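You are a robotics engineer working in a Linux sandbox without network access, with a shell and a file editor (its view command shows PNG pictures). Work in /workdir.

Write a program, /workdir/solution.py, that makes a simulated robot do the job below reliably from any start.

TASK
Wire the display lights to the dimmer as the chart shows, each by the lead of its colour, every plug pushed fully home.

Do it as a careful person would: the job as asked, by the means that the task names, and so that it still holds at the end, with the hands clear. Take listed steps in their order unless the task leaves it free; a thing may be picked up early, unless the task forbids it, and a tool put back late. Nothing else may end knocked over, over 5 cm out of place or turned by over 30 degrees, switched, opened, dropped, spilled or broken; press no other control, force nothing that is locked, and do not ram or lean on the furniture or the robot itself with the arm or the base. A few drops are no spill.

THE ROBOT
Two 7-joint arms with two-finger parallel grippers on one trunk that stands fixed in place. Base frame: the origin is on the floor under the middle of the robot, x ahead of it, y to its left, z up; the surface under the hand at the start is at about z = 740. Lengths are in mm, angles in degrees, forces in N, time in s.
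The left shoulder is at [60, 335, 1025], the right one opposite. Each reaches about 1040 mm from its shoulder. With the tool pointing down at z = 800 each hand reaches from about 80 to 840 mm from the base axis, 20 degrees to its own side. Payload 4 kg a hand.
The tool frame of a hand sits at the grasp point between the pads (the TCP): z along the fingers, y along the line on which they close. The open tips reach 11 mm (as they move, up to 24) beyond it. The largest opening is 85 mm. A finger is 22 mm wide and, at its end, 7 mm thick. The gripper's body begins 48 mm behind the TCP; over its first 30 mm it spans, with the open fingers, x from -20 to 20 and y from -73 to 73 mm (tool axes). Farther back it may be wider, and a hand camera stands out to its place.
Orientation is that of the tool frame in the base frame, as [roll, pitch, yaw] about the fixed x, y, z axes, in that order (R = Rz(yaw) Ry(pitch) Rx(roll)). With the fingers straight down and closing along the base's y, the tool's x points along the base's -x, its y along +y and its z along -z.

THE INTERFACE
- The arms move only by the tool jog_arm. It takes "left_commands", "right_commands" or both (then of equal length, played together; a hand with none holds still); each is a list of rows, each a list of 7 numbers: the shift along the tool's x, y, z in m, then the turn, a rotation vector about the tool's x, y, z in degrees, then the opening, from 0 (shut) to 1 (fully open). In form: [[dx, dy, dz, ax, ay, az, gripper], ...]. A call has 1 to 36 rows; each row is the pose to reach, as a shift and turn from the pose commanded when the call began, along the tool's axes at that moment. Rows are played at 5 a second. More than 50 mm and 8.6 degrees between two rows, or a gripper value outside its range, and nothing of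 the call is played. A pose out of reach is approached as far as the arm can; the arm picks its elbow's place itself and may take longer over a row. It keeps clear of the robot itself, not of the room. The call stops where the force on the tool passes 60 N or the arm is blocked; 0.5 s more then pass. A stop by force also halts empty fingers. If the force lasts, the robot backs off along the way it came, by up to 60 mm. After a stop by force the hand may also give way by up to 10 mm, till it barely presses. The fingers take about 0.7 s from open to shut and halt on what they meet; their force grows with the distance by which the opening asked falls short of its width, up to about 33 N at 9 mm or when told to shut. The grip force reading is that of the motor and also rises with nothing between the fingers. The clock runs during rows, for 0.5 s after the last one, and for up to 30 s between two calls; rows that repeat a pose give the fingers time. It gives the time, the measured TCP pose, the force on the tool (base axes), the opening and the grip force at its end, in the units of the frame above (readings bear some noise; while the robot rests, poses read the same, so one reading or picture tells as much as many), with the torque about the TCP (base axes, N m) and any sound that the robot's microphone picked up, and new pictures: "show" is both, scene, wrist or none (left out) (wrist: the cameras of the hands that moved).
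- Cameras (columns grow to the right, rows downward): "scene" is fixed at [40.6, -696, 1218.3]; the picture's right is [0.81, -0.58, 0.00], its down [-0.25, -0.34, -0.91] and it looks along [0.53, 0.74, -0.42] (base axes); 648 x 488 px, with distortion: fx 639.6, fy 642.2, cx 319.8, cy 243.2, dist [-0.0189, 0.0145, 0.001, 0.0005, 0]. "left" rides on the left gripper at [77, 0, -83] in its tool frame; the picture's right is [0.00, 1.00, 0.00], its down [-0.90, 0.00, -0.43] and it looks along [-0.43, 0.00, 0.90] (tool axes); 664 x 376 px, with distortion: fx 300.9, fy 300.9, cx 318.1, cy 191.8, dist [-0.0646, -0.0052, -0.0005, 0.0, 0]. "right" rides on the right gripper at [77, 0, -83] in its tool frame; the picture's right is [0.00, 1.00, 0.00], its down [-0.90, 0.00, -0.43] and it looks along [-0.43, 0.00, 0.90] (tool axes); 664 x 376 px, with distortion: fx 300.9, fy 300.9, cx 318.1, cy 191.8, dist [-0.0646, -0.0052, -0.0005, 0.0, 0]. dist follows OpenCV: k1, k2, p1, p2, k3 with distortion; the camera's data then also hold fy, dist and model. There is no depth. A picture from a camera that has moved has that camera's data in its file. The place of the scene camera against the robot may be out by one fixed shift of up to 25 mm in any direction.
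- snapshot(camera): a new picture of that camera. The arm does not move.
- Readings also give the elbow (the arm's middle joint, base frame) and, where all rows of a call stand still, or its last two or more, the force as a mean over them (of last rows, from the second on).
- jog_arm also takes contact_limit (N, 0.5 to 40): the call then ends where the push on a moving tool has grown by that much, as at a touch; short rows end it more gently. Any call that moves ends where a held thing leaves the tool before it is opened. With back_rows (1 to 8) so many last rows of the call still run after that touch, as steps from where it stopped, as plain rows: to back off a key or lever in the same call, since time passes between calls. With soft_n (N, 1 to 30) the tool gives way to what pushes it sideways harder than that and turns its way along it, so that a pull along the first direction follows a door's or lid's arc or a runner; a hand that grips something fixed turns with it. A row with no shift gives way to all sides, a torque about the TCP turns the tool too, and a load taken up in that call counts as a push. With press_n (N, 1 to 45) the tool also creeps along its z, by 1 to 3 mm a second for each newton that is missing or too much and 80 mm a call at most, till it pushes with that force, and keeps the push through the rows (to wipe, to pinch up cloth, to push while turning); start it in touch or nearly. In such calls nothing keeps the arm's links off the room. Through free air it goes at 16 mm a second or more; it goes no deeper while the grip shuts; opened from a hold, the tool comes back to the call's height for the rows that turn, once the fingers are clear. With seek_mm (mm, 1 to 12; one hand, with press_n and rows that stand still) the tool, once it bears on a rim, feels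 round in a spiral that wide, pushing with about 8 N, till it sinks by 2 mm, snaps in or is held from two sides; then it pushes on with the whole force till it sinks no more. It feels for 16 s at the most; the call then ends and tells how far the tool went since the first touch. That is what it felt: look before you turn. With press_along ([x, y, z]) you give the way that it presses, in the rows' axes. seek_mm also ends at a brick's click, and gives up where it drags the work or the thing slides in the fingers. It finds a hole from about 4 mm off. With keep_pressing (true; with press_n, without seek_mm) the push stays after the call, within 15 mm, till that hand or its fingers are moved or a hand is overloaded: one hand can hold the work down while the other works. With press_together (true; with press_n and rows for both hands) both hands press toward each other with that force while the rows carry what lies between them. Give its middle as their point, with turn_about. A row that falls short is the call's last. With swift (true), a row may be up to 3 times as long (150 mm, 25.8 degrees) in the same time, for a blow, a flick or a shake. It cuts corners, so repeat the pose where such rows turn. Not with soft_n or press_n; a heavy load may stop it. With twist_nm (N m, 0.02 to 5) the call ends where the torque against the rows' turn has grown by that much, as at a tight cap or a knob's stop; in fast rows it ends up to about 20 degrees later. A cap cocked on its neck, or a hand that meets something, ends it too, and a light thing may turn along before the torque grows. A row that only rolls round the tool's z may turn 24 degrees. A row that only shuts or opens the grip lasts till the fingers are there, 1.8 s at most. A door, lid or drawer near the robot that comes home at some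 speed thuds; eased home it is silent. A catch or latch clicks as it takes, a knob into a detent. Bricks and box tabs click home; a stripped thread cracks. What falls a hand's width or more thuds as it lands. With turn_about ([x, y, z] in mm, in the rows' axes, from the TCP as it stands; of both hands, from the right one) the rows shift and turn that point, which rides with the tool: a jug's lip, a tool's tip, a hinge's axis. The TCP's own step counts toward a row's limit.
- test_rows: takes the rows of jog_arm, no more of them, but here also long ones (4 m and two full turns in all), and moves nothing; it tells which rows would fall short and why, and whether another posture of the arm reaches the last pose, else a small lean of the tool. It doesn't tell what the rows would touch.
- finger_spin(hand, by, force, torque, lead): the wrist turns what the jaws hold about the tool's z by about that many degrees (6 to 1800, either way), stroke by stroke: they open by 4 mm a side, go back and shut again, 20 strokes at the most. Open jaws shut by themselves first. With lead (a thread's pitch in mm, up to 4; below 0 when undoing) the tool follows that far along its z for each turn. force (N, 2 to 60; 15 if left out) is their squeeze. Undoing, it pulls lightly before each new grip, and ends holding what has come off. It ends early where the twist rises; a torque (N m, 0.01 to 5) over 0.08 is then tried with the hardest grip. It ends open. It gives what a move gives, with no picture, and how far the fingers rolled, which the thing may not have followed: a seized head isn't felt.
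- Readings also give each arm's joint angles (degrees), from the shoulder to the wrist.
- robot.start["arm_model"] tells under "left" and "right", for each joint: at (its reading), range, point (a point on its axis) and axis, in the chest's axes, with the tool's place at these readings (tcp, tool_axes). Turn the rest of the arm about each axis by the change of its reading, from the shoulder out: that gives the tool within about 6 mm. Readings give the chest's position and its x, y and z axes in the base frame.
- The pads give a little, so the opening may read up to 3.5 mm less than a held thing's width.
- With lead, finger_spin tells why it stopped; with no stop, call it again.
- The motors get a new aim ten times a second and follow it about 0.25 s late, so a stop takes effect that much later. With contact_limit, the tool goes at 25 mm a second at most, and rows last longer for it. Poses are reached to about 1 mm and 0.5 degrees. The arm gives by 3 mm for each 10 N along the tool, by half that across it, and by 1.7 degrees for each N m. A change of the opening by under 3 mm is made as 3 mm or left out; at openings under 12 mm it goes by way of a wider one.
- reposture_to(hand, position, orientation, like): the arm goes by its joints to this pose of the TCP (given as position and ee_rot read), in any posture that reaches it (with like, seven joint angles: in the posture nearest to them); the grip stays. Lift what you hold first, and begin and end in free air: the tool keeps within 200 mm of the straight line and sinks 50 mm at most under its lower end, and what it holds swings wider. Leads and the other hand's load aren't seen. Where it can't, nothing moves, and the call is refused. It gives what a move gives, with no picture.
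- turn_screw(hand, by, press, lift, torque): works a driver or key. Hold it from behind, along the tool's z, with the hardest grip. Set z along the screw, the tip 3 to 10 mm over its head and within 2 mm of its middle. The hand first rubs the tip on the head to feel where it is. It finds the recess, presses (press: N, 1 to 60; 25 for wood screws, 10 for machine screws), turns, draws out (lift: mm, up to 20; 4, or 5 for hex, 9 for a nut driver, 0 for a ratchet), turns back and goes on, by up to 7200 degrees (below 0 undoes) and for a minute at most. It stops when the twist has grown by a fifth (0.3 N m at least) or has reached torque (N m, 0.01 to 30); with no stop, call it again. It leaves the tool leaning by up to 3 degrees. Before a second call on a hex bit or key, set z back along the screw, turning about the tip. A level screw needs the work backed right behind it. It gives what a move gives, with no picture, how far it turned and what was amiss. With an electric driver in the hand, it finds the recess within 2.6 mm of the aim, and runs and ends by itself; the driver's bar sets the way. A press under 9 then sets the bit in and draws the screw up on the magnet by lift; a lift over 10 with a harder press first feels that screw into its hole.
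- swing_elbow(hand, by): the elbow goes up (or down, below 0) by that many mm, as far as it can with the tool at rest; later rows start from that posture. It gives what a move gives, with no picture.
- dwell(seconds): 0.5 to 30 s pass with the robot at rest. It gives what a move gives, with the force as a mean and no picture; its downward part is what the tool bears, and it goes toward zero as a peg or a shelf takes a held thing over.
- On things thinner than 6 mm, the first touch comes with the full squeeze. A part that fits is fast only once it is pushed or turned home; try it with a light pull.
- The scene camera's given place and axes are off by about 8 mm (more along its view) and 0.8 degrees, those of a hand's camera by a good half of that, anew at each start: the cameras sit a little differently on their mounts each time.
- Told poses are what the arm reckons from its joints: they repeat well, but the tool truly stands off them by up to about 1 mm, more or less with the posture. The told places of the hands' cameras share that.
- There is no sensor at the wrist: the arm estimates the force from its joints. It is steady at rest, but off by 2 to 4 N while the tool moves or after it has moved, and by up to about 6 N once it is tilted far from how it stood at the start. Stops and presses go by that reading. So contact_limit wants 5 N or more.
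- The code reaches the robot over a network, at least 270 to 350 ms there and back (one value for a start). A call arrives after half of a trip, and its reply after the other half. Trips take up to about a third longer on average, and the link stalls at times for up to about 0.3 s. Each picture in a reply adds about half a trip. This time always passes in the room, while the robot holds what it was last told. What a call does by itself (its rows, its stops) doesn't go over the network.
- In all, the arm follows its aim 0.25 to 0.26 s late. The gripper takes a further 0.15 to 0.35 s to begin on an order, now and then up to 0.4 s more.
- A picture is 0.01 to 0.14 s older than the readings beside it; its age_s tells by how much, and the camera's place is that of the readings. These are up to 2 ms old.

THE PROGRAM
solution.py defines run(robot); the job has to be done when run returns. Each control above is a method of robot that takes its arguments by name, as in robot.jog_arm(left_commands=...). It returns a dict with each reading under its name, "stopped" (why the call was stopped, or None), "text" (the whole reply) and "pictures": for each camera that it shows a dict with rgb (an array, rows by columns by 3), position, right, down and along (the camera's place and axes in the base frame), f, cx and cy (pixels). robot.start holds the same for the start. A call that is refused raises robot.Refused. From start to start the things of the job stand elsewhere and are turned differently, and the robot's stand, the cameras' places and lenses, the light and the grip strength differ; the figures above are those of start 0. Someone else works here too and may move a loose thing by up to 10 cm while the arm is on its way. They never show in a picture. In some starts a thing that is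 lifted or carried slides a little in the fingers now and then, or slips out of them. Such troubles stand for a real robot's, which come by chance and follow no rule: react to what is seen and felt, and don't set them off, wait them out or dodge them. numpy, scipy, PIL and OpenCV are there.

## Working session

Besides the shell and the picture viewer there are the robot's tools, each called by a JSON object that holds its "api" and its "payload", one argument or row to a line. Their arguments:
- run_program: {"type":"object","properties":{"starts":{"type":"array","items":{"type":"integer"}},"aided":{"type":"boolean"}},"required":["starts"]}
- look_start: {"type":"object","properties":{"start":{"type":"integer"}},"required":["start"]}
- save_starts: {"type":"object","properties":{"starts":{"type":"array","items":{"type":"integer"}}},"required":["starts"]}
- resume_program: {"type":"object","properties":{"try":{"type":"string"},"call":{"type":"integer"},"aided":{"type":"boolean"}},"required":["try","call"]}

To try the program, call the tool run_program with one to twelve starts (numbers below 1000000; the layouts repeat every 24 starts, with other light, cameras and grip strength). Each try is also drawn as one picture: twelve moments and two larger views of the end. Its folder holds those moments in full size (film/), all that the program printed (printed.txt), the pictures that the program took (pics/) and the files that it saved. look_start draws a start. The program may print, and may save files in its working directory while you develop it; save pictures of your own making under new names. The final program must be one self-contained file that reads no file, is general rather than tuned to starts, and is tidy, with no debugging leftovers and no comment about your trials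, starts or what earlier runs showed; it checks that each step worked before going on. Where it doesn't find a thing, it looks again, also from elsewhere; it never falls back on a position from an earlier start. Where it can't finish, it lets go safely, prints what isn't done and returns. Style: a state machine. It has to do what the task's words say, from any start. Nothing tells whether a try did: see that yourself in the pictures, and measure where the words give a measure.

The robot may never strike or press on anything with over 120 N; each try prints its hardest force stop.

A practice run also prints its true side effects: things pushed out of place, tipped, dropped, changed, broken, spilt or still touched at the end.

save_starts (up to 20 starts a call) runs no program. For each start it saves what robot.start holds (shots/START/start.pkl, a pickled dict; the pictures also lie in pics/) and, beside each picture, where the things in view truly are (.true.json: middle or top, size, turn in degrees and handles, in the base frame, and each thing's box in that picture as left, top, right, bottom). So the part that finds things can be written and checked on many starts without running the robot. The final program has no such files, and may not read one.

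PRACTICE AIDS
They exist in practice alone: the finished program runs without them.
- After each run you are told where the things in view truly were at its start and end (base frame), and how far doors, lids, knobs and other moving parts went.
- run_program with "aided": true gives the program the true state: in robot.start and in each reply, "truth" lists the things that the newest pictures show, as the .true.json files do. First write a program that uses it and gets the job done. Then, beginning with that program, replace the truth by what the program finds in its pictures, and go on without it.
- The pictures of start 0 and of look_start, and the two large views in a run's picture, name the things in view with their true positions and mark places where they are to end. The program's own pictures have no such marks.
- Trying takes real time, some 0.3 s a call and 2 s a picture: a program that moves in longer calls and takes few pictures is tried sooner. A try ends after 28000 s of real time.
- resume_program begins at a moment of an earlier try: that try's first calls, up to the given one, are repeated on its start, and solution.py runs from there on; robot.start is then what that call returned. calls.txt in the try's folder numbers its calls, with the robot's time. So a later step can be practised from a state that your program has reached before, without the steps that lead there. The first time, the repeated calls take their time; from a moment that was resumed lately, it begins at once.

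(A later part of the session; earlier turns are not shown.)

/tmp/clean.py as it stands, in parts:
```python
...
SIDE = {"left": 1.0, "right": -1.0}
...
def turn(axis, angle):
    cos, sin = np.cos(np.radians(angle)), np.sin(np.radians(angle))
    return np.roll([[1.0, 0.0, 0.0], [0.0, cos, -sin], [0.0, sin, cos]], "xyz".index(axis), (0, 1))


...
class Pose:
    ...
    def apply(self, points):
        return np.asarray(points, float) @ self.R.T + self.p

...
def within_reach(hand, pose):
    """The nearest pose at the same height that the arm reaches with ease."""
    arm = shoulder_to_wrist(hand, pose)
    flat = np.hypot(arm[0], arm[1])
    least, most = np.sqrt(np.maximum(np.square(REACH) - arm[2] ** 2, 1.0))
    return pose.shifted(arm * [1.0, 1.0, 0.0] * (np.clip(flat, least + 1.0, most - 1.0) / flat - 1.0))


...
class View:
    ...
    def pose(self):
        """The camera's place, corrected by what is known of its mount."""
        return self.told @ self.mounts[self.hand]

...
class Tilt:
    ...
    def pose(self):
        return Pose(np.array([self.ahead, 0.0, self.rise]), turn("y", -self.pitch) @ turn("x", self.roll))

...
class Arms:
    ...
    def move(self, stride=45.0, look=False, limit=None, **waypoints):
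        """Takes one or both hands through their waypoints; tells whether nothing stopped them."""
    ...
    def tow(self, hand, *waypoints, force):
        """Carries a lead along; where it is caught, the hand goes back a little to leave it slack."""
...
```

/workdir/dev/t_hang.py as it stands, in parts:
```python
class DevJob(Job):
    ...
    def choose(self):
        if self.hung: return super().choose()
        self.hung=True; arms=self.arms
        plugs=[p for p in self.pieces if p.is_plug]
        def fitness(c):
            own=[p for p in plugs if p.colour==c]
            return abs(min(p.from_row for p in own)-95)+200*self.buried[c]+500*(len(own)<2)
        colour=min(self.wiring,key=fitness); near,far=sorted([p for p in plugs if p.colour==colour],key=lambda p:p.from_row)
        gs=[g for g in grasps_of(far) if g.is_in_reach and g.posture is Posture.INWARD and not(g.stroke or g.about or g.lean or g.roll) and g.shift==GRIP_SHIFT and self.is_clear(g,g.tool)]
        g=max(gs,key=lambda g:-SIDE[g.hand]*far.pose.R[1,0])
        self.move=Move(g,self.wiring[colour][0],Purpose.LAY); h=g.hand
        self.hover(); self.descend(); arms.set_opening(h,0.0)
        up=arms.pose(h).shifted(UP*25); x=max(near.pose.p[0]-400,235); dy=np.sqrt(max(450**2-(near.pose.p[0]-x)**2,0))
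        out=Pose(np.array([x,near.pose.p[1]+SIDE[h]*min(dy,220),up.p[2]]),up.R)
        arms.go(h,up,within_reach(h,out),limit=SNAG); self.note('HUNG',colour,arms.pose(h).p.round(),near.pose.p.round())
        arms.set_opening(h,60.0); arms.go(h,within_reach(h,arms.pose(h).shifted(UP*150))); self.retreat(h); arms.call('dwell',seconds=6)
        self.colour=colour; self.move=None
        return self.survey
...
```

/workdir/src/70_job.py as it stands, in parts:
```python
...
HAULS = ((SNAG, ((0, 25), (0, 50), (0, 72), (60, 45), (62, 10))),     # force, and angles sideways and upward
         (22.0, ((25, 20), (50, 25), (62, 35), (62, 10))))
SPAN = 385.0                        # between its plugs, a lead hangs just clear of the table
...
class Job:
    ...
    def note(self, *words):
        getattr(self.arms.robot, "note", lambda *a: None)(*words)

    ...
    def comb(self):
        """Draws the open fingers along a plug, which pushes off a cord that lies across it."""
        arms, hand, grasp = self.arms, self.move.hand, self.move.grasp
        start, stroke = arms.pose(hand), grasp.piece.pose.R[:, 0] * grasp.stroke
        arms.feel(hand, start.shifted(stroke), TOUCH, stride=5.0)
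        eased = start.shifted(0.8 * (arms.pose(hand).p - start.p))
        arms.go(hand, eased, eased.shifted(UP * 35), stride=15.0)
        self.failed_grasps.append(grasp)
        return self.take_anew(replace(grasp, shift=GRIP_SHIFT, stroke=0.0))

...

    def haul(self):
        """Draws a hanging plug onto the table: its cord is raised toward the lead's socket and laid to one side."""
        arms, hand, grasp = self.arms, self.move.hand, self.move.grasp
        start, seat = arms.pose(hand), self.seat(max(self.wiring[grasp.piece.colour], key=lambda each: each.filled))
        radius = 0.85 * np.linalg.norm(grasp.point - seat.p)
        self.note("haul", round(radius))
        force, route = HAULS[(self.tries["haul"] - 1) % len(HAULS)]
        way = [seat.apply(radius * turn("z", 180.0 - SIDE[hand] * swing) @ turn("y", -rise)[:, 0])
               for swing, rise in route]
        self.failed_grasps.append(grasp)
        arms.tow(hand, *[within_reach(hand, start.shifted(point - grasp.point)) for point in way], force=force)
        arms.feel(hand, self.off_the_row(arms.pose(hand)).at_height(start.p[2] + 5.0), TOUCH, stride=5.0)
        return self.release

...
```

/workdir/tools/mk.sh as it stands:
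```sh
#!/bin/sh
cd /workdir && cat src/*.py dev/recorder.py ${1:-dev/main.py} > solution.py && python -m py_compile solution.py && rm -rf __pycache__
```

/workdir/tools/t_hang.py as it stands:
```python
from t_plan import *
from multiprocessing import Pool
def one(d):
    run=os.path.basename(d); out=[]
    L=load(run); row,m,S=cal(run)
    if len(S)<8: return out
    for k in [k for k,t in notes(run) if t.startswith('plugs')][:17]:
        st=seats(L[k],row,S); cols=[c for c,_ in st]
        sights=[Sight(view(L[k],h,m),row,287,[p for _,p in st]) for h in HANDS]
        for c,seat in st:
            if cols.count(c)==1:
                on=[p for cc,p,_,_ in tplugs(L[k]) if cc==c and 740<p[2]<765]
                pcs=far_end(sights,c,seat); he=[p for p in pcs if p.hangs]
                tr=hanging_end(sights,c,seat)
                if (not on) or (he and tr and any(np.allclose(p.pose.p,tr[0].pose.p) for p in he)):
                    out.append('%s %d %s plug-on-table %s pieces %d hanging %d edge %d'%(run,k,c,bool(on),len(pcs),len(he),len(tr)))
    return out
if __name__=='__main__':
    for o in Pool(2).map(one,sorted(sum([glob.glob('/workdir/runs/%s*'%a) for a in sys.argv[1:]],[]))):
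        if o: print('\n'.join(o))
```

```bash
cd /workdir && for f in runs/0[23]*/printed.txt; do n=$(grep -c "STATE haul" $f); [ "$n" -gt 0 ] && echo "$f $n $(grep -E '^[0-9. ]*(haul|.* haul [0-9])' $f | awk '{print $NF}' | tr '\n' ' ')"; done; sed -n 1,200p src/60_arms.py
```

```text
# ---------------------------------------------------------------------------
# The arms
# ---------------------------------------------------------------------------

class Arms:
    """Moves the hands by poses in the base frame and keeps the newest readings."""

    def __init__(self, robot):
        self.robot, self.reply = robot, robot.start
        self.openings = {hand: FULL_OPENING for hand in HANDS}
        self.mounts = {hand: level_pose(np.zeros(3), 0.0) for hand in HANDS}
        self.views, self.heard = {}, set()

    def pose(self, hand):
        axes = Rotation.from_euler("xyz", self.reply[hand + "_ee_rot"], degrees=True).as_matrix()
        return Pose(np.array(self.reply[hand + "_position"], float), axes)

    def width(self, hand):
        return float(self.reply[hand + "_gripper_width"])

    def joints(self, hand):
        return np.array(self.reply[hand + "_joint angles"], float)

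    def posture(self, hand):
        return Posture.INWARD if self.joints(hand)[5] < 0 else Posture.OUTWARD

    def is_in(self, hand, posture):
        """Whether the arm has this posture, with no joint wound the long way round."""
        joints = self.joints(hand)
        unwound = joints[1] > 0 and joints[2] < 30 and abs(joints[4] - posture.joints[4]) < 160
        return self.posture(hand) is posture and unwound

    def is_at(self, hand, pose, distance=3.0, angle=3.0):
        step = self.pose(hand).step_to(pose)
        return np.linalg.norm(step[:3]) < distance and np.linalg.norm(step[3:]) < angle

    def call(self, control, **orders):
        """Calls one of the robot's controls; tells whether it ran to its end."""
        try:
            self.reply = reply = getattr(self.robot, control)(**orders)
        except self.robot.Refused:
            return False
        self.heard |= {sound for sound in ("snap", "pop") if sound in str(reply.get("heard"))}
        for hand, picture in (reply.get("pictures") or {}).items():
            if hand in HANDS:
                self.views[hand] = View(picture, hand, self.pose(hand), self.width(hand), self.mounts)
        return not reply.get("stopped")

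    def rows(self, hand, poses):
        steps = [self.pose(hand).step_to(pose) for pose in poses]
        opening = self.openings[hand] / FULL_OPENING
        return [[*map(float, step[:3] / 1000), *map(float, step[3:]), opening] for step in steps]

    def path(self, hand, waypoints, stride):
        """Poses from the present one through the waypoints, close enough together for rows."""
        poses, here, posture = [], self.pose(hand), self.posture(hand)
        for waypoint in waypoints:
            swing = facing(hand, posture, waypoint) - facing(hand, posture, here)
            rest = Rotation.from_matrix(here.R.T @ turn("z", -swing) @ waypoint.R).as_rotvec()
            angle = abs(swing) + np.degrees(np.linalg.norm(rest))
            count = int(max(np.linalg.norm(waypoint.p - here.p) / stride, angle / 7.8)) + 1
            poses += [Pose(here.p + (waypoint.p - here.p) * share,
                           turn("z", swing * share) @ here.R @ Rotation.from_rotvec(rest * share).as_matrix())
                      for share in np.arange(1, count + 1) / count]
            here = waypoint
        return poses

    def move(self, stride=45.0, look=False, limit=None, **waypoints):
        """Takes one or both hands through their waypoints; tells whether nothing stopped them."""
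        paths = {hand: self.path(hand, poses, stride) for hand, poses in waypoints.items()}
        length = max(map(len, paths.values())) + 1
        paths = {hand: poses + poses[-1:] * (length - len(poses)) for hand, poses in paths.items()}
        for first in range(0, length, 22):
            orders = {hand + "_commands": self.rows(hand, poses[first:first + 22]) for hand, poses in paths.items()}
            if limit:
                orders["contact_limit"] = limit
            if look and first + 22 >= length:
                orders["show"] = "wrist"
            if not self.call("jog_arm", **orders):
                return False
        return True

    def go(self, hand, *waypoints, **options):
        return self.move(**{hand: waypoints}, **options)

    def feel(self, hand, goal, force, stride):
        """Goes toward a pose until the tool meets something with this force, and leaves no push on it."""
        if self.go(hand, goal, stride=stride, limit=force):
            here = self.pose(hand)
            if np.linalg.norm(here.p - goal.p) > 3.0:
                self.go(hand, here.shifted(here.p - goal.p))

    def tow(self, hand, *waypoints, force):
        """Carries a lead along; where it is caught, the hand goes back a little to leave it slack."""
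        start = self.pose(hand)
        if self.go(hand, *waypoints, limit=force):
            return True
        back = start.p - self.pose(hand).p
        self.go(hand, self.pose(hand).shifted(back * 20.0 / max(np.linalg.norm(back), 20.0)), stride=10.0)
        return False

    def stay(self, hand, **options):
        """Rows that stand still, for the fingers to move or for a press."""
        rows = [[0.0] * 6 + [self.openings[hand] / FULL_OPENING]] * 4
        return self.call("jog_arm", **{hand + "_commands": rows}, **options)

    def set_opening(self, hand, opening):
        self.openings[hand] = opening
        self.stay(hand)

    def change_posture(self, hand, pose, posture):
        angles = Rotation.from_matrix(pose.R).as_euler("xyz", degrees=True).tolist()
        self.call("reposture_to", hand=hand, position=pose.p.tolist(), orientation=angles, like=list(posture.joints))
```

```bash
cd /workdir && grep -n "def hanging_end" -A 45 src/40_plugs.py | head -120
```

```text
294:def hanging_end(sights, colour, seat):
295-    """The pieces of a cord that runs over the table's edge, followed from that edge inward."""
296-    steps = lattice((30.0 - sights[0].depth,), np.arange(-380.0, 380.0), (0,), np.arange(-64.0, 65.0, 8.0))
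297-    places = places_around(seat.at_height(TABLE + CORD_WIDTH / 2), steps)
298-    scores = np.max([rate(sight.view, sight.shares[colour], cord_probes(-8, 14), places) for sight in sights], 0)
299-    if scores.max() < 0.6:
300-        return []
301-    beyond = pose_at(places[np.argmax(scores)]).nudged([-24, 0, 0, 0, 0, 180])
302-    pieces = follow_cord(sights, Piece(colour, CORD_WIDTH, beyond, 0.5, sights[0], hangs=True), 130.0)
303-    return [replace(piece, arc=piece.arc + 100.0) for piece in pieces[::2]]
304-
305-
306-def course(pieces):
307-    """Points a millimetre apart along these pieces of one lead."""
308-    arcs = [piece.arc for piece in pieces]
309-    return np.transpose([np.interp(np.arange(arcs[0], arcs[-1] + 1), arcs, coordinates)
310-                         for coordinates in np.transpose([piece.pose.p for piece in pieces])])
311-
312-
313-def breach(view, line, k):
314-    """How much the colour of a cord is broken near one point of its course."""
315-    way = line[min(k + 8, len(line) - 1)] - line[max(k - 8, 0)]
316-    frame = level_pose(line[k], np.degrees(np.arctan2(way[1], way[0])))
317-    strip = view.sample(view.balanced, grid(frame, np.arange(-12.0, 13.0), np.arange(-3.0, 3.1, 0.5), 0.0))
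318-    usual = np.median(view.sample(view.balanced, line[None, max(k - 30, 0):k + 31])[0], 0)
319-    return np.linalg.norm(strip - usual, axis=2).min(1).max()
320-
321-
322-def underpasses(sights, strands):
323-    """For each colour, at how many crossings its strands lie under one of another colour."""
324-    counts, courses = Counter(), [(strand[0].colour, course(strand)) for strand in strands]
325-    for (colour, line), (other, across) in itertools.combinations(courses, 2):
326-        apart = np.linalg.norm(line[:, None, :2] - across[:, :2], axis=2)
327-        for i, j in np.argwhere((apart < 1.0) & (apart == ndimage.minimum_filter(apart, 31)) & (colour != other)):
328-            view = min((sight.view for sight in sights), key=lambda view: np.linalg.norm(view.pose.p - line[i]))
329-            counts[colour if breach(view, line, i) > breach(view, across, j) else other] += 1
330-    return counts
331-
332-
333-def standing_out(view, colour, width, seat):
334-    """How far a plug of this colour stands out of its socket, judged by its rear edge; None if it isn't there."""
335-    offsets = np.arange(-18.0, 18.1, 0.25)
336-    across = np.linspace(-1, 1, 13) * (width / 2 - 0.7)
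337-    strip = view.sample(view.colours[colour], grid(seat, PLUG_REAR + offsets, across, -PLUG_HEIGHT / 2))
338-    profile = np.minimum(strip[:, across < -3.3].mean(1), strip[:, across > 3.3].mean(1))
339-    rise = ndimage.gaussian_filter1d(profile, 4.0, order=1)
```

```bash
cd /workdir && ls runs | tail -8; ls runs/034_start223; grep -l "haul" runs/*/printed.txt | head -40; grep -h "haul" runs/034_start223/printed.txt | head; cat tools/brief.py | head -40
```

```text
033_start200
033_start207
034_start201
034_start213
034_start217
034_start219
034_start222
034_start223
cal2.pkl
calls.txt
film
film.png
log.pkl
notes.txt
pics
printed.txt
solution.py
runs/015_start0/printed.txt
runs/015_start3/printed.txt
runs/015_start4/printed.txt
runs/015_start5/printed.txt
runs/015_start7/printed.txt
runs/015_start9/printed.txt
runs/016_start18/printed.txt
runs/016_start19/printed.txt
runs/016_start3/printed.txt
runs/016_start9/printed.txt
runs/017_start1/printed.txt
runs/017_start21/printed.txt
runs/017_start9/printed.txt
runs/018_start1/printed.txt
runs/029_start68/printed.txt
runs/031_start146/printed.txt
runs/032_start170/printed.txt
runs/033_start188/printed.txt
runs/033_start190/printed.txt
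runs/034_start217/printed.txt
runs/034_start222/printed.txt
runs/034_start223/printed.txt
{'survey': 8, 'haul': 5}
import sys,re,glob
ALL='-a' in sys.argv
for run in [a for a in sys.argv[1:] if a!='-a']:
    out=[];cur=''
    for l in open(f'/workdir/runs/{run}/notes.txt'):
        k,t=l.rstrip().split(' ',1); w=t.split()
        if w[0]=='STATE' and w[1]=='reseat': cur+='%s RESEAT'%k
        if w[0]=='move':
            x=re.search(r' roll (\S+) (\w)',t); t=t.replace(x.group(0),'') if x else t; ex=(' R'*bool(float(x.group(1)))+' O'*(x.group(2)=='O')) if x else ''
            m=re.match(r'move (\w)\w+ (\w{3})\w* \[\s*(\S+?)\.\s+(\S+?)\.\s*\] (\S+) arc (\S+) shift (\S+) lean (\S+) about (\S+) pin (\d+) trod (\d+) for (\w)\w+ (\S+)',t).groups()
            cur+=' | ' if cur else '%s '%k
            cur+='%s %s %s,%s,%s'%m[:5]+(' arc%d'%float(m[5]) if float(m[5]) else ' s%d'%float(m[6]))+(' L%d'%float(m[7]) if float(m[7]) else '')+(' A' if float(m[8]) else '')+ex+' '+m[11]+m[12]
        elif w[0]=='seen' and w[1]=='0': cur+=' UNSEEN'
        elif w[0]=='grip':
            d=dict(zip(w[1::2],w[2::2])); cur+=' >'+('arc%d'%float(d['arc']) if float(d['arc']) else 's%d'%float(d['shift']))+' p%s t%s %s h%s'%(d['pin'],d['trod'],d['for'][0],d['short'])
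        elif w[0]=='gauged':
            T=re.findall(r'Tilt\((.*?)\)(?= Tilt| \S+ [A-Z]+$)',t); v=[float(x) for x in re.findall(r'=(?:np.float64\()?(-?[\d.e-]+)',T[0])]
            if any(v): cur+=' TILT(z%.1f p%.0f r%.0f L%s %s)'%(*v[1:],w[-2],w[-1][0])
        elif w[0]=='KINK': cur+=' '+t
        elif w[0]=='gripped': cur+=' w'+w[1]
        elif w[0] in('pushed','sought'): cur+=' %s gap%s%s'%(w[0][0].upper(),w[w.index('gap')+1],' SNAP' if 'snap' in t else ' off'+t[t.index('off [')+4:t.index(']')+1].replace('  ',' '))
        elif w[0]=='give': cur+=' GIVEUP'
        elif w[0]=='lost': cur+=' LOST'
        elif w[0]=='lay': cur+=' lay'+('(snag)' if 'stopped' in t else '')
        elif w[0]=='place': cur+=t[5:].replace(' 746.','').replace('  ',' ').replace('.','')
        elif w[0]=='inspect':
            if w[2]=='False' and w[3]=='None': continue
            if w[3]=='None' or abs(float(w[3])+0.8)>1.2: cur+=' INSP %s %s %s'%tuple(w[1:])
        elif w[0] in('haul','tangled','taken'): cur+=' '+t.upper()
        elif w[0]=='STATE' and w[1] in('survey','finish') and cur:
            if ALL or not re.search(r'^[^|]* I\S+ >s-[49] p\d+ t\d+ I h\S+ w\S+ P gap\S+ SNAP$',cur): out.append(cur)
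            cur=''
    print('==',run); print('\n'.join(out))
```

```bash
cd /workdir && python tools/brief.py 029_start68 031_start146 032_start170 033_start188 033_start190 034_start217 034_start222 034_start223 | grep -E "==|HAUL" | cut -c1-220
```

```text
== 029_start68
186 l bla 349,-115,-148 arc136 L180 >arc116 p0 t0 L h-0.3 w2.9 HAUL 227
== 031_start146
124 l red 290,100,168 arc270 L-180 >arc260 p0 t0 L h-0.7 w3.2 HAUL 226
== 032_start170
124 l red 294,155,168 arc276 L-180 >arc266 p0 t0 L h-0.6 w2.0 HAUL 227
== 033_start188
177 r bla 329,-290,180 arc216 L180 >arc216 p0 t0 L h-0.8 w2.9 HAUL 252
== 033_start190
155 r bla 326,-148,150 arc264 L180 | r bla 332,-138,-178 arc264 L180 >arc264 p0 t0 L h-0.1 w2.4 HAUL 226
== 034_start217
51 r blu 399,-304,-156 arc136 A L20 >arc116 p0 t0 L h-0.0 w2.7 HAUL 362
== 034_start222
66 l blu 451,-205,-156 arc136 L20 >arc116 p0 t0 L h0.2 w2.7 HAUL 329
== 034_start223
36 r bla 451,-159,-180 arc136 L-60 | l bla 431,-151,-152 arc116 L-60 >arc116 p0 t0 L h-0.3 w2.9 HAUL 238
57 l bla 449,141,-146 arc136 L-60 >arc126 p0 t8 L h-0.2 w2.1 HAUL 260
73 l bla 522,138,-176 arc208 L-60 >arc198 p0 t0 L h-0.2 w2.3 HAUL 233
89 l bla 535,125,176 arc220 L-60 >arc220 p0 t0 L h-0.2 w2.3 HAUL 213
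105 r bla 463,114,-172 arc148 L-60 >arc148 p0 t0 L h-0.5 w2.1 HAUL 251
```

```bash
cd /workdir && python - <<'E'
p='src/70_job.py'; s=open(p).read()
old=s[s.index("    def haul(self):"):s.index("        self.failed_grasps.append(grasp)\n        arms.tow(hand, *[within_reach(hand, start.shifted")]
new='''    def haul(self):
        """Draws a hanging plug onto the table: its cord is raised toward the lead's socket and laid to one side."""
        arms, hand, grasp = self.arms, self.move.hand, self.move.grasp
        socket = max(self.wiring[grasp.piece.colour], key=lambda each: each.filled)
        start, seat = arms.pose(hand), self.seat(socket)
        radius = 0.85 * (np.linalg.norm(grasp.point - seat.p) if socket.filled else SPAN)
        self.note("haul", round(radius))
        force, route = HAULS[(self.tries["haul"] - 1) % len(HAULS)]
        way = [seat.apply(radius * turn("z", 180.0 - SIDE[hand] * swing) @ turn("y", -rise)[:, 0])
               for swing, rise in route]
'''
s=s.replace(old,new); open(p,'w').write(s)
E
sed -i 's/x=max(near.pose.p\[0\]-400,235); dy=np.sqrt(max(450\*\*2/x=max(near.pose.p[0]-370,235); dy=np.sqrt(max(400**2/' dev/t_hang.py && grep -n "400\*\*2" dev/t_hang.py | cut -c1-200; tools/mk.sh dev/t_hang.py
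```

```text
16:        up=arms.pose(h).shifted(UP*25); x=max(near.pose.p[0]-370,235); dy=np.sqrt(max(400**2-(near.pose.p[0]-x)**2,0))
```

{"api": "run_program", "payload": {
  "starts": [223,201,213,219,224,225,226,227,228,229],
  "aided": true
}}

```text
start 223: the program ran to its end; ended at 950 s after 257 calls; force stops 0; side effects: none; picture: runs/035_start223/film.png
truly, at the start (base frame, mm): red lead middle [434.0, 156.0, 740.0]; red plug middle [497.0, 25.0, 746.0], turned -144.0 degrees; red plug middle [539.0, 56.0, 746.0], turned -144.0 degrees; blue lead middle [554.0, -249.0, 743.0]; blue plug middle [598.0, -112.0, 746.0], turned -28.0 degrees; blue plug middle [644.0, -136.0, 746.0], turned -28.0 degrees; yellow lead middle [628.0, 265.0, 743.0]; yellow plug middle [598.0, 124.0, 746.0], turned 178.0 degrees; yellow plug middle [649.0, 122.0, 746.0], turned 178.0 degrees; black lead middle [629.0, -171.0, 744.0]; black plug middle [570.0, -43.0, 746.0], turned 15.0 degrees; black plug middle [620.0, -29.0, 746.0], turned 15.0 degrees
truly, at the end (base frame, mm): red lead middle [403.0, 192.0, 729.0]; red plug middle [497.0, 26.0, 746.0], turned -143.0 degrees; red plug middle [518.0, 220.0, 746.0], turned -144.0 degrees; blue lead middle [459.0, -207.0, 764.0]; blue plug middle [559.0, -189.0, 746.0], turned -107.0 degrees; blue plug middle [599.0, -293.0, 746.0], turned -122.0 degrees; yellow lead middle [583.0, 81.0, 747.0]; yellow plug middle [628.0, 2.0, 746.0], turned -116.0 degrees; yellow plug middle [696.0, -20.0, 770.0], turned -91.0 degrees; black lead middle [399.0, -333.0, 542.0]; black plug middle [478.0, -337.0, 747.0], turned 138.0 degrees
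{'survey': 17, 'haul': 6, 'give_up_grasp': 7, 'comb': 1, 'lay_down': 1}

start 201: the program ran to its end; ended at 794 s after 235 calls; force stops 0; side effects: dl yellow lead a on the floor; dl yellow lead b on the floor; picture: runs/035_start201/film.png
truly, at the start (base frame, mm): red lead middle [440.0, 154.0, 742.0]; red plug middle [479.0, 15.0, 746.0], turned -154.0 degrees; red plug middle [526.0, 38.0, 746.0], turned -154.0 degrees; blue lead middle [649.0, -160.0, 743.0]; blue plug middle [573.0, -43.0, 746.0], turned 32.0 degrees; blue plug middle [617.0, -16.0, 746.0], turned 32.0 degrees; yellow lead middle [606.0, 245.0, 743.0]; yellow plug middle [565.0, 106.0, 746.0], turned 174.0 degrees; yellow plug middle [616.0, 100.0, 746.0], turned 174.0 degrees; black lead middle [519.0, -211.0, 743.0]; black plug middle [458.0, -80.0, 746.0], turned 15.0 degrees; black plug middle [508.0, -66.0, 746.0], turned 15.0 degrees
truly, at the end (base frame, mm): red lead middle [577.0, -78.0, 750.0]; red plug middle [696.0, -230.0, 770.0], turned -90.0 degrees; red plug middle [696.0, 10.0, 770.0], turned -91.0 degrees; blue lead middle [578.0, 117.0, 750.0]; blue plug middle [696.0, 269.0, 770.0], turned -89.0 degrees; blue plug middle [696.0, -30.0, 770.0], turned -90.0 degrees; yellow lead middle [371.0, 202.0, 3.0]; yellow plug middle [463.0, 270.0, 6.0], turned -138.0 degrees; black lead middle [572.0, -11.0, 752.0]; black plug middle [696.0, 129.0, 770.0], turned -89.0 degrees; black plug middle [696.0, -110.0, 770.0], turned -90.0 degrees; wiring chart middle [972.0, -155.0, 873.0], turned -98.0 degrees
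{'survey': 14, 'comb': 1, 'lay_down': 1, 'inspect': 5}

start 213: the program ran to its end; ended at 895 s after 270 calls; force stops 0; side effects: dl blue lead a on the floor; dl blue lead b on the floor; dl black lead a on the floor; dl black lead b on the floor; picture: runs/035_start213/film.png
truly, at the start (base frame, mm): red lead middle [563.0, 134.0, 743.0]; red plug middle [465.0, 28.0, 746.0], turned 148.0 degrees; red plug middle [509.0, 0.0, 746.0], turned 148.0 degrees; blue lead middle [579.0, -211.0, 743.0]; blue plug middle [564.0, -64.0, 746.0], turned -17.0 degrees; blue plug middle [613.0, -79.0, 746.0], turned -17.0 degrees; yellow lead middle [723.0, 96.0, 779.0]; yellow plug middle [632.0, 13.0, 746.0], turned 147.0 degrees; yellow plug middle [676.0, -15.0, 746.0], turned 147.0 degrees; black lead middle [433.0, -372.0, 740.0]; black plug middle [499.0, -243.0, 746.0], turned -37.0 degrees; black plug middle [540.0, -274.0, 746.0], turned -37.0 degrees
truly, at the end (base frame, mm): red lead middle [569.0, -152.0, 749.0]; red plug middle [696.0, -280.0, 770.0], turned -90.0 degrees; red plug middle [696.0, -40.0, 770.0], turned -90.0 degrees; yellow lead middle [629.0, -270.0, 771.0]; yellow plug middle [696.0, -420.0, 770.0], turned -90.0 degrees; yellow plug middle [696.0, -120.0, 770.0], turned -90.0 degrees; wiring chart middle [936.0, -177.0, 873.0], turned -85.0 degrees
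{'survey': 16, 'give_up_grasp': 1, 'lay_down': 4, 'hand_over': 1, 'inspect': 5}

start 219: the program ran to its end; ended at 522 s after 155 calls; force stops 0; side effects: dl blue lead a on the floor; dl blue lead b on the floor; picture: runs/035_start219/film.png
truly, at the start (base frame, mm): red lead middle [608.0, 409.0, 743.0]; red plug middle [552.0, 275.0, 746.0], turned 167.0 degrees; red plug middle [603.0, 264.0, 746.0], turned 167.0 degrees; blue lead middle [641.0, -24.0, 743.0]; blue plug middle [560.0, 89.0, 746.0], turned 34.0 degrees; blue plug middle [603.0, 119.0, 746.0], turned 34.0 degrees; yellow lead middle [663.0, 322.0, 743.0]; yellow plug middle [614.0, 187.0, 746.0], turned 169.0 degrees; yellow plug middle [665.0, 177.0, 746.0], turned 169.0 degrees; black lead middle [423.0, -77.0, 738.0]; black plug middle [490.0, 51.0, 746.0], turned -38.0 degrees; black plug middle [531.0, 19.0, 746.0], turned -38.0 degrees
truly, at the end (base frame, mm): red lead middle [551.0, 140.0, 749.0]; red plug middle [696.0, 160.0, 770.0], turned -90.0 degrees; red plug middle [610.0, 293.0, 746.0], turned -43.0 degrees; blue lead middle [309.0, -119.0, 3.0]; blue plug middle [357.0, 24.0, 6.0], turned -6.0 degrees; yellow lead middle [584.0, -43.0, 753.0]; yellow plug middle [696.0, -220.0, 770.0], turned -90.0 degrees; yellow plug middle [696.0, 80.0, 770.0], turned -90.0 degrees; black lead middle [532.0, -34.0, 749.0]; black plug middle [484.0, 102.0, 746.0], turned -19.0 degrees; black plug middle [696.0, 40.0, 770.0], turned -115.0 degrees
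{'survey': 9, 'lay_down': 2, 'comb': 1, 'give_up_grasp': 1}

start 224: the program ran to its end; ended at 204 s after 62 calls; force stops 0; side effects: none; picture: runs/035_start224/film.png
truly, at the start (base frame, mm): red lead middle [377.0, 200.0, 743.0]; red plug middle [311.0, 71.0, 746.0], turned 163.0 degrees; red plug middle [361.0, 56.0, 746.0], turned 163.0 degrees; blue lead middle [469.0, -63.0, 746.0]; blue plug middle [443.0, 82.0, 746.0], turned -13.0 degrees; blue plug middle [494.0, 71.0, 746.0], turned -13.0 degrees; yellow lead middle [504.0, 289.0, 743.0]; yellow plug middle [460.0, 151.0, 746.0], turned 173.0 degrees; yellow plug middle [512.0, 144.0, 746.0], turned 173.0 degrees; black lead middle [482.0, -133.0, 743.0]; black plug middle [393.0, -19.0, 746.0], turned 28.0 degrees; black plug middle [439.0, 5.0, 746.0], turned 28.0 degrees
truly, at the end (base frame, mm): red lead middle [377.0, 200.0, 743.0]; red plug middle [311.0, 71.0, 746.0], turned 163.0 degrees; red plug middle [361.0, 56.0, 746.0], turned 163.0 degrees; blue lead middle [469.0, -63.0, 746.0]; blue plug middle [443.0, 82.0, 746.0], turned -13.0 degrees; blue plug middle [494.0, 71.0, 746.0], turned -13.0 degrees; yellow lead middle [449.0, 208.0, 747.0]; yellow plug middle [290.0, 363.0, 746.0], turned 78.0 degrees; yellow plug middle [546.0, 30.0, 770.0], turned -90.0 degrees; black lead middle [482.0, -133.0, 743.0]; black plug middle [393.0, -19.0, 746.0], turned 28.0 degrees; black plug middle [439.0, 5.0, 746.0], turned 28.0 degrees; wiring chart middle [831.0, 73.0, 873.0], turned -84.0 degrees
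{'survey': 4, 'lay_down': 1}

start 225: the program ran to its end; ended at 670 s after 212 calls; force stops 0; side effects: dl yellow lead a on the floor; dl yellow lead b on the floor; picture: runs/035_start225/film.png
truly, at the start (base frame, mm): red lead middle [440.0, 154.0, 742.0]; red plug middle [479.0, 15.0, 746.0], turned -154.0 degrees; red plug middle [526.0, 38.0, 746.0], turned -154.0 degrees; blue lead middle [649.0, -160.0, 743.0]; blue plug middle [573.0, -43.0, 746.0], turned 32.0 degrees; blue plug middle [617.0, -16.0, 746.0], turned 32.0 degrees; yellow lead middle [606.0, 245.0, 743.0]; yellow plug middle [565.0, 106.0, 746.0], turned 174.0 degrees; yellow plug middle [616.0, 100.0, 746.0], turned 174.0 degrees; black lead middle [519.0, -211.0, 743.0]; black plug middle [458.0, -80.0, 746.0], turned 15.0 degrees; black plug middle [508.0, -66.0, 746.0], turned 15.0 degrees
truly, at the end (base frame, mm): red lead middle [571.0, -91.0, 753.0]; red plug middle [696.0, -230.0, 770.0], turned -90.0 degrees; red plug middle [696.0, 10.0, 770.0], turned -90.0 degrees; blue lead middle [590.0, 116.0, 800.0]; blue plug middle [696.0, 269.0, 770.0], turned -90.0 degrees; blue plug middle [696.0, -30.0, 770.0], turned -90.0 degrees; black lead middle [578.0, -29.0, 758.0]; black plug middle [696.0, 129.0, 770.0], turned -88.0 degrees; black plug middle [696.0, -110.0, 770.0], turned -92.0 degrees; wiring chart middle [972.0, -155.0, 873.0], turned -98.0 degrees
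{'survey': 13, 'inspect': 5}

start 226: the program ran to its end; ended at 835 s after 239 calls; force stops 0; side effects: none; picture: runs/035_start226/film.png
truly, at the start (base frame, mm): red lead middle [501.0, 102.0, 743.0]; red plug middle [415.0, -14.0, 746.0], turned 155.0 degrees; red plug middle [462.0, -37.0, 746.0], turned 154.0 degrees; blue lead middle [500.0, -395.0, 743.0]; blue plug middle [485.0, -251.0, 746.0], turned -4.0 degrees; blue plug middle [537.0, -255.0, 746.0], turned -4.0 degrees; yellow lead middle [465.0, 150.0, 744.0]; yellow plug middle [524.0, 17.0, 746.0], turned -148.0 degrees; yellow plug middle [565.0, 47.0, 746.0], turned -143.0 degrees; black lead middle [383.0, -334.0, 743.0]; black plug middle [351.0, -193.0, 746.0], turned 3.0 degrees; black plug middle [403.0, -191.0, 746.0], turned 3.0 degrees
truly, at the end (base frame, mm): red lead middle [469.0, -149.0, 756.0]; red plug middle [596.0, -280.0, 770.0], turned -91.0 degrees; red plug middle [596.0, -40.0, 770.0], turned -89.0 degrees; blue lead middle [314.0, -351.0, 500.0]; blue plug middle [317.0, -358.0, 755.0], turned -154.0 degrees; yellow lead middle [501.0, -248.0, 762.0]; yellow plug middle [596.0, -121.0, 770.0], turned -89.0 degrees; yellow plug middle [596.0, -420.0, 770.0], turned -91.0 degrees; black lead middle [488.0, -89.0, 758.0]; black plug middle [596.0, 80.0, 770.0], turned -90.0 degrees; black plug middle [596.0, -161.0, 770.0], turned -89.0 degrees; wiring chart middle [869.0, -104.0, 873.0], turned -93.0 degrees
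{'survey': 15, 'haul': 2, 'inspect': 5}

start 227: the program ran to its end; ended at 922 s after 294 calls; force stops 0; side effects: dl red lead a on the floor; dl red lead b on the floor; picture: runs/035_start227/film.png
truly, at the start (base frame, mm): red lead middle [463.0, 202.0, 743.0]; red plug middle [482.0, 59.0, 746.0], turned -162.0 degrees; red plug middle [532.0, 75.0, 746.0], turned -162.0 degrees; blue lead middle [509.0, -162.0, 743.0]; blue plug middle [511.0, -18.0, 746.0], turned -17.0 degrees; blue plug middle [562.0, -29.0, 746.0], turned -15.0 degrees; yellow lead middle [612.0, 173.0, 743.0]; yellow plug middle [582.0, 31.0, 746.0], turned 179.0 degrees; yellow plug middle [634.0, 30.0, 746.0], turned 179.0 degrees; black lead middle [398.0, -259.0, 742.0]; black plug middle [447.0, -119.0, 746.0], turned -30.0 degrees; black plug middle [518.0, -173.0, 747.0], turned -47.0 degrees; wiring chart middle [904.0, -80.0, 873.0], turned -86.0 degrees
truly, at the end (base frame, mm): red lead middle [217.0, 76.0, 49.0]; red plug middle [393.0, 31.0, 6.0], turned -99.0 degrees; red plug middle [185.0, 254.0, 10.0], turned -2.0 degrees; blue lead middle [541.0, 160.0, 754.0]; blue plug middle [646.0, 320.0, 770.0], turned -90.0 degrees; blue plug middle [646.0, 20.0, 770.0], turned 90.0 degrees; yellow lead middle [536.0, -168.0, 759.0]; yellow plug middle [646.0, -21.0, 770.0], turned -90.0 degrees; yellow plug middle [646.0, -320.0, 770.0], turned -90.0 degrees; black lead middle [518.0, 55.0, 753.0]; black plug middle [646.0, 180.0, 770.0], turned -90.0 degrees; black plug middle [646.0, -60.0, 770.0], turned -91.0 degrees; wiring chart middle [904.0, -80.0, 873.0], turned -86.0 degrees
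{'survey': 19, 'comb': 2, 'give_up_grasp': 2, 'lay_down': 3, 'inspect': 4, 'reseat': 2}

start 228: the program ran to its end; ended at 317 s after 81 calls; force stops 0; side effects: none; picture: runs/035_start228/film.png
truly, at the start (base frame, mm): red lead middle [508.0, 245.0, 743.0]; red plug middle [477.0, 131.0, 746.0], turned 141.0 degrees; red plug middle [518.0, 99.0, 746.0], turned 141.0 degrees; blue lead middle [483.0, -206.0, 744.0]; blue plug middle [537.0, -76.0, 746.0], turned -35.0 degrees; blue plug middle [585.0, -99.0, 746.0], turned -32.0 degrees; yellow lead middle [612.0, 343.0, 743.0]; yellow plug middle [537.0, 231.0, 746.0], turned 140.0 degrees; yellow plug middle [577.0, 198.0, 746.0], turned 140.0 degrees; black lead middle [406.0, -199.0, 743.0]; black plug middle [421.0, -55.0, 746.0], turned -14.0 degrees; black plug middle [470.0, -70.0, 746.0], turned -22.0 degrees
truly, at the end (base frame, mm): red lead middle [487.0, 241.0, 743.0]; red plug middle [476.0, 130.0, 746.0], turned 142.0 degrees; red plug middle [517.0, 98.0, 746.0], turned 147.0 degrees; blue lead middle [496.0, -11.0, 757.0]; blue plug middle [534.0, -179.0, 748.0], turned -171.0 degrees; blue plug middle [646.0, 70.0, 770.0], turned -90.0 degrees; yellow lead middle [483.0, 49.0, 749.0]; yellow plug middle [582.0, 91.0, 746.0], turned -72.0 degrees; yellow plug middle [646.0, 29.0, 770.0], turned -90.0 degrees; black lead middle [407.0, -198.0, 743.0]; black plug middle [421.0, -55.0, 746.0], turned -14.0 degrees; black plug middle [470.0, -67.0, 746.0], turned -18.0 degrees; wiring chart middle [908.0, -63.0, 873.0], turned -99.0 degrees
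{'survey': 5, 'haul': 1}

start 229: the program ran to its end; ended at 353 s after 96 calls; force stops 0; side effects: none; picture: runs/035_start229/film.png
truly, at the start (base frame, mm): red lead middle [496.0, 321.0, 743.0]; red plug middle [404.0, 199.0, 746.0], turned 153.0 degrees; red plug middle [458.0, 190.0, 746.0], turned 153.0 degrees; blue lead middle [608.0, -236.0, 743.0]; blue plug middle [574.0, -101.0, 746.0], turned 13.0 degrees; blue plug middle [624.0, -89.0, 746.0], turned 13.0 degrees; yellow lead middle [490.0, 248.0, 744.0]; yellow plug middle [533.0, 110.0, 746.0], turned -152.0 degrees; yellow plug middle [579.0, 134.0, 746.0], turned -153.0 degrees; black lead middle [425.0, -203.0, 743.0]; black plug middle [430.0, -59.0, 746.0], turned -12.0 degrees; black plug middle [480.0, -70.0, 746.0], turned -12.0 degrees
truly, at the end (base frame, mm): red lead middle [506.0, 314.0, 743.0]; red plug middle [441.0, 187.0, 746.0], turned 150.0 degrees; red plug middle [454.0, 184.0, 746.0], turned 151.0 degrees; blue lead middle [505.0, 126.0, 751.0]; blue plug middle [527.0, 12.0, 746.0], turned -173.0 degrees; blue plug middle [646.0, 70.0, 770.0], turned -90.0 degrees; yellow lead middle [533.0, 168.0, 748.0]; yellow plug middle [534.0, 106.0, 746.0], turned -145.0 degrees; yellow plug middle [646.0, 30.0, 770.0], turned -91.0 degrees; black lead middle [500.0, -130.0, 746.0]; black plug middle [428.0, -55.0, 746.0], turned -32.0 degrees; black plug middle [646.0, -10.0, 769.0], turned -90.0 degrees; wiring chart middle [909.0, 11.0, 873.0], turned -92.0 degrees
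{'survey': 6, 'haul': 1}
```

```bash
cd /workdir && for s in 201 213 219 223 225 226 227 228 229; do echo "== $s"; grep -E "HUNG|haul [0-9]" runs/035_start$s/notes.txt | cut -c1-120; done; python tools/t_pop.py 2>&1 | head -3; sed -n 1,30p tools/t_pop.py
```

```text
== 201
29 HUNG yellow [300. 230. 792.] [617. 100. 746.]
== 213
29 HUNG blue [ 288. -209.  791.] [614. -82. 746.]
== 219
29 HUNG blue [236. -37. 793.] [604. 117. 746.]
== 223
29 HUNG black [ 264. -172.  792.] [622. -29. 746.]
41 haul 327
58 haul 327
74 haul 327
91 haul 327
211 haul 327
250 haul 327
== 225
29 HUNG yellow [299. 230. 791.] [617. 101. 746.]
== 226
29 HUNG blue [ 264. -497.  791.] [ 538. -253.  746.]
40 haul 327
56 haul 327
== 227
29 HUNG red [314. 276. 792.] [533.  74. 746.]
== 228
30 HUNG yellow [301. 432. 792.] [577. 197. 746.]
57 haul 327
== 229
29 HUNG blue [ 296. -224.  790.] [625. -90. 746.]
41 haul 327
import sys; sys.path.insert(0,'/workdir/tools')
from lib import *
for d in sorted(sum([glob.glob(f'/workdir/runs/{r}*') for r in sys.argv[1:]],[])):
    if not os.path.exists(d+'/log.pkl'): continue
    run=os.path.basename(d); L=load(run); N=notes(run)
    for k,r in enumerate(L):
        if 'pop' in str(r.get('heard')) or 'thud' in str(r.get('heard')):
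            mv=[t for kk,t in N if kk<k and t.startswith('move')][-1].split(); h=mv[1]
            st=[t for kk,t in N if kk<k and t.startswith('STATE')][-1]
            print(run,k,r['heard'],h,mv[2],st,toolpose(L[k-1],h).p.round(),'->',toolpose(r,h).p.round(),'w',r[h+'_gripper_width'],(r.get('stopped') or '')[:14],r[h+'_force'],r['_call'][1].get('contact_limit'))
```

```bash
cd /workdir && python tools/brief.py 035_start223 035_start226 035_start213 | cut -c1-200; cat tools/t_trace.py | head -30
```

```text
== 035_start223
 >s-4 p0 t0 L h0.1
35 r bla 451,-132,178 arc136 L-60 >arc136 p0 t0 L h0.6 w2.3 HAUL 327
52 r bla 452,-342,-180 arc136 L-60 >arc116 p0 t0 L h0.6 w2.9 HAUL 327
68 r bla 451,-252,-166 arc136 L-60 >arc116 p0 t0 L h-0.0 w3.1 HAUL 327
85 r bla 451,-315,-172 arc136 L-60 >arc136 p0 t0 L h0.2 w2.3 HAUL 327
101 r bla 487,-343,174 arc172 L-60 >arc152 p24 t91 L h1.9 w12.0 GIVEUP
115 r bla 499,-344,-174 arc184 L-60 >arc184 p24 t35 L h10.3 GIVEUP
144 r bla 486,-340,174 arc172 A L-60 >arc172 p10 t30 L h0.2 w12.0 GIVEUP
156 l red 538,57,-37 s37 C60 >s37 p0 t0 C h0.2 | l red 537,56,-41 s-4 C60 | l red 500,86,-38 arc48 L60 >arc48 p0 t13 L h0.3 w3.1 lay [509 220] -92
178 r bla 487,-339,178 arc172 L-60 | r bla 497,-339,-150 arc182 A L-60 | r bla 496,-338,170 arc182 A L-60 >arc182 p21 t40 L h10.5 GIVEUP
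193 r bla 498,-346,168 arc184 L-60 >arc184 p27 t49 L h9.2 GIVEUP
206 r bla 451,-336,-180 arc136 A L-60 >arc136 p23 t28 L h-0.2 w3.1 HAUL 327
221 r bla 457,-288,-140 arc148 A L-60 >arc148 p0 t0 L h-0.7 w12.0 GIVEUP
233 r bla 467,-281,-148 arc160 A L-60 >arc160 p9 t16 L h-0.3 w12.0 GIVEUP
245 r bla 448,-296,-146 arc136 A L-60 >arc116 p0 t0 L h-0.0 w3.1 HAUL 327
== 035_start226
 >s-4 p0 t0 L h-0.6
35 r blu 381,-377,-148 arc172 A L20 >arc172 p0 t0 L h0.2 w2.3 HAUL 327
50 r blu 375,-368,178 arc160 L20 >arc160 p0 t2 L h0.4 w2.3 HAUL 327
== 035_start213
 >s-4 p0 t0 L h0.2
35 l yel 677,-18,-125 s-4 L-15 R L-20 GIVEUP
39 l yel 678,-17,-125 s10 A R L-20 >s10 p0 t0 L h-0.5 w17.3 lay [647 -55] -100
54 r yel 646,-52,-116 s-4 O I-20 TILT(z0.9 p6 r0 L0.0 L) >s-4 p0 t0 L h-0.0 w16.0 lay [ 589 -141 ] -118
137 r yel 673,6,48 s-4 R L-321 >s4 p0 t0 L h0.4 w11.9 | r yel 670,11,46 s4 R L-321 >s16 p0 t0 L h-0.7 w11.9 lay [647 41] 46
158 l yel 650,36,53 s10 L-321 >s16 p0 t0 L h-0.5 w12.2 lay [589 39] 50
173 l yel 589,30,-105 s16 L-15 H-321 | l yel 591,36,51 s16 L-15 H-321 >s16 p0 t0 H h0.2 w11.9 TAKEN 16.0 P gap-1.6 SNAP
# true plug (nearest of colour to the TCP) in the tool's axes, call by call
import sys; sys.path.insert(0,'/workdir/tools')
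from lib import *
def trace(run,a,b,col=None):
    L=load(run); N=notes(run)
    t=[t for k,t in N if t.startswith('move') and k<=a][-1]; hand=t.split()[1]; col=col or t.split()[2]; print(run,t)
    for k in range(a,b+1):
        r=L[k]; T=toolpose(r,hand); P=[p for p in tplugs(r) if p[0]==col]
        s=' '.join(t[6:] for kk,t in N if kk==k-1 and t.startswith('STATE'))
        if not P: print(k,s,'-'); continue
        p=min(P,key=lambda p:np.linalg.norm(np.array(p[1])-T.p))
        print(k,'%-9s'%s,'tcp',T.p.round(),'yaw %.0f'%tool_yaw(T),'in tool',T.local(p[1]).round(1),'dyaw %.1f tilt %.1f'%(wrap(p[2]-tool_yaw(T)),p[3]),'w',r[hand+'_gripper_width'],(r.get('stopped') or '')[:18],r.get('heard') or '')
if __name__=='__main__':
    for spec in sys.argv[1:]:
        run,a,b=spec.split(':'); trace(run,int(a),int(b))
```

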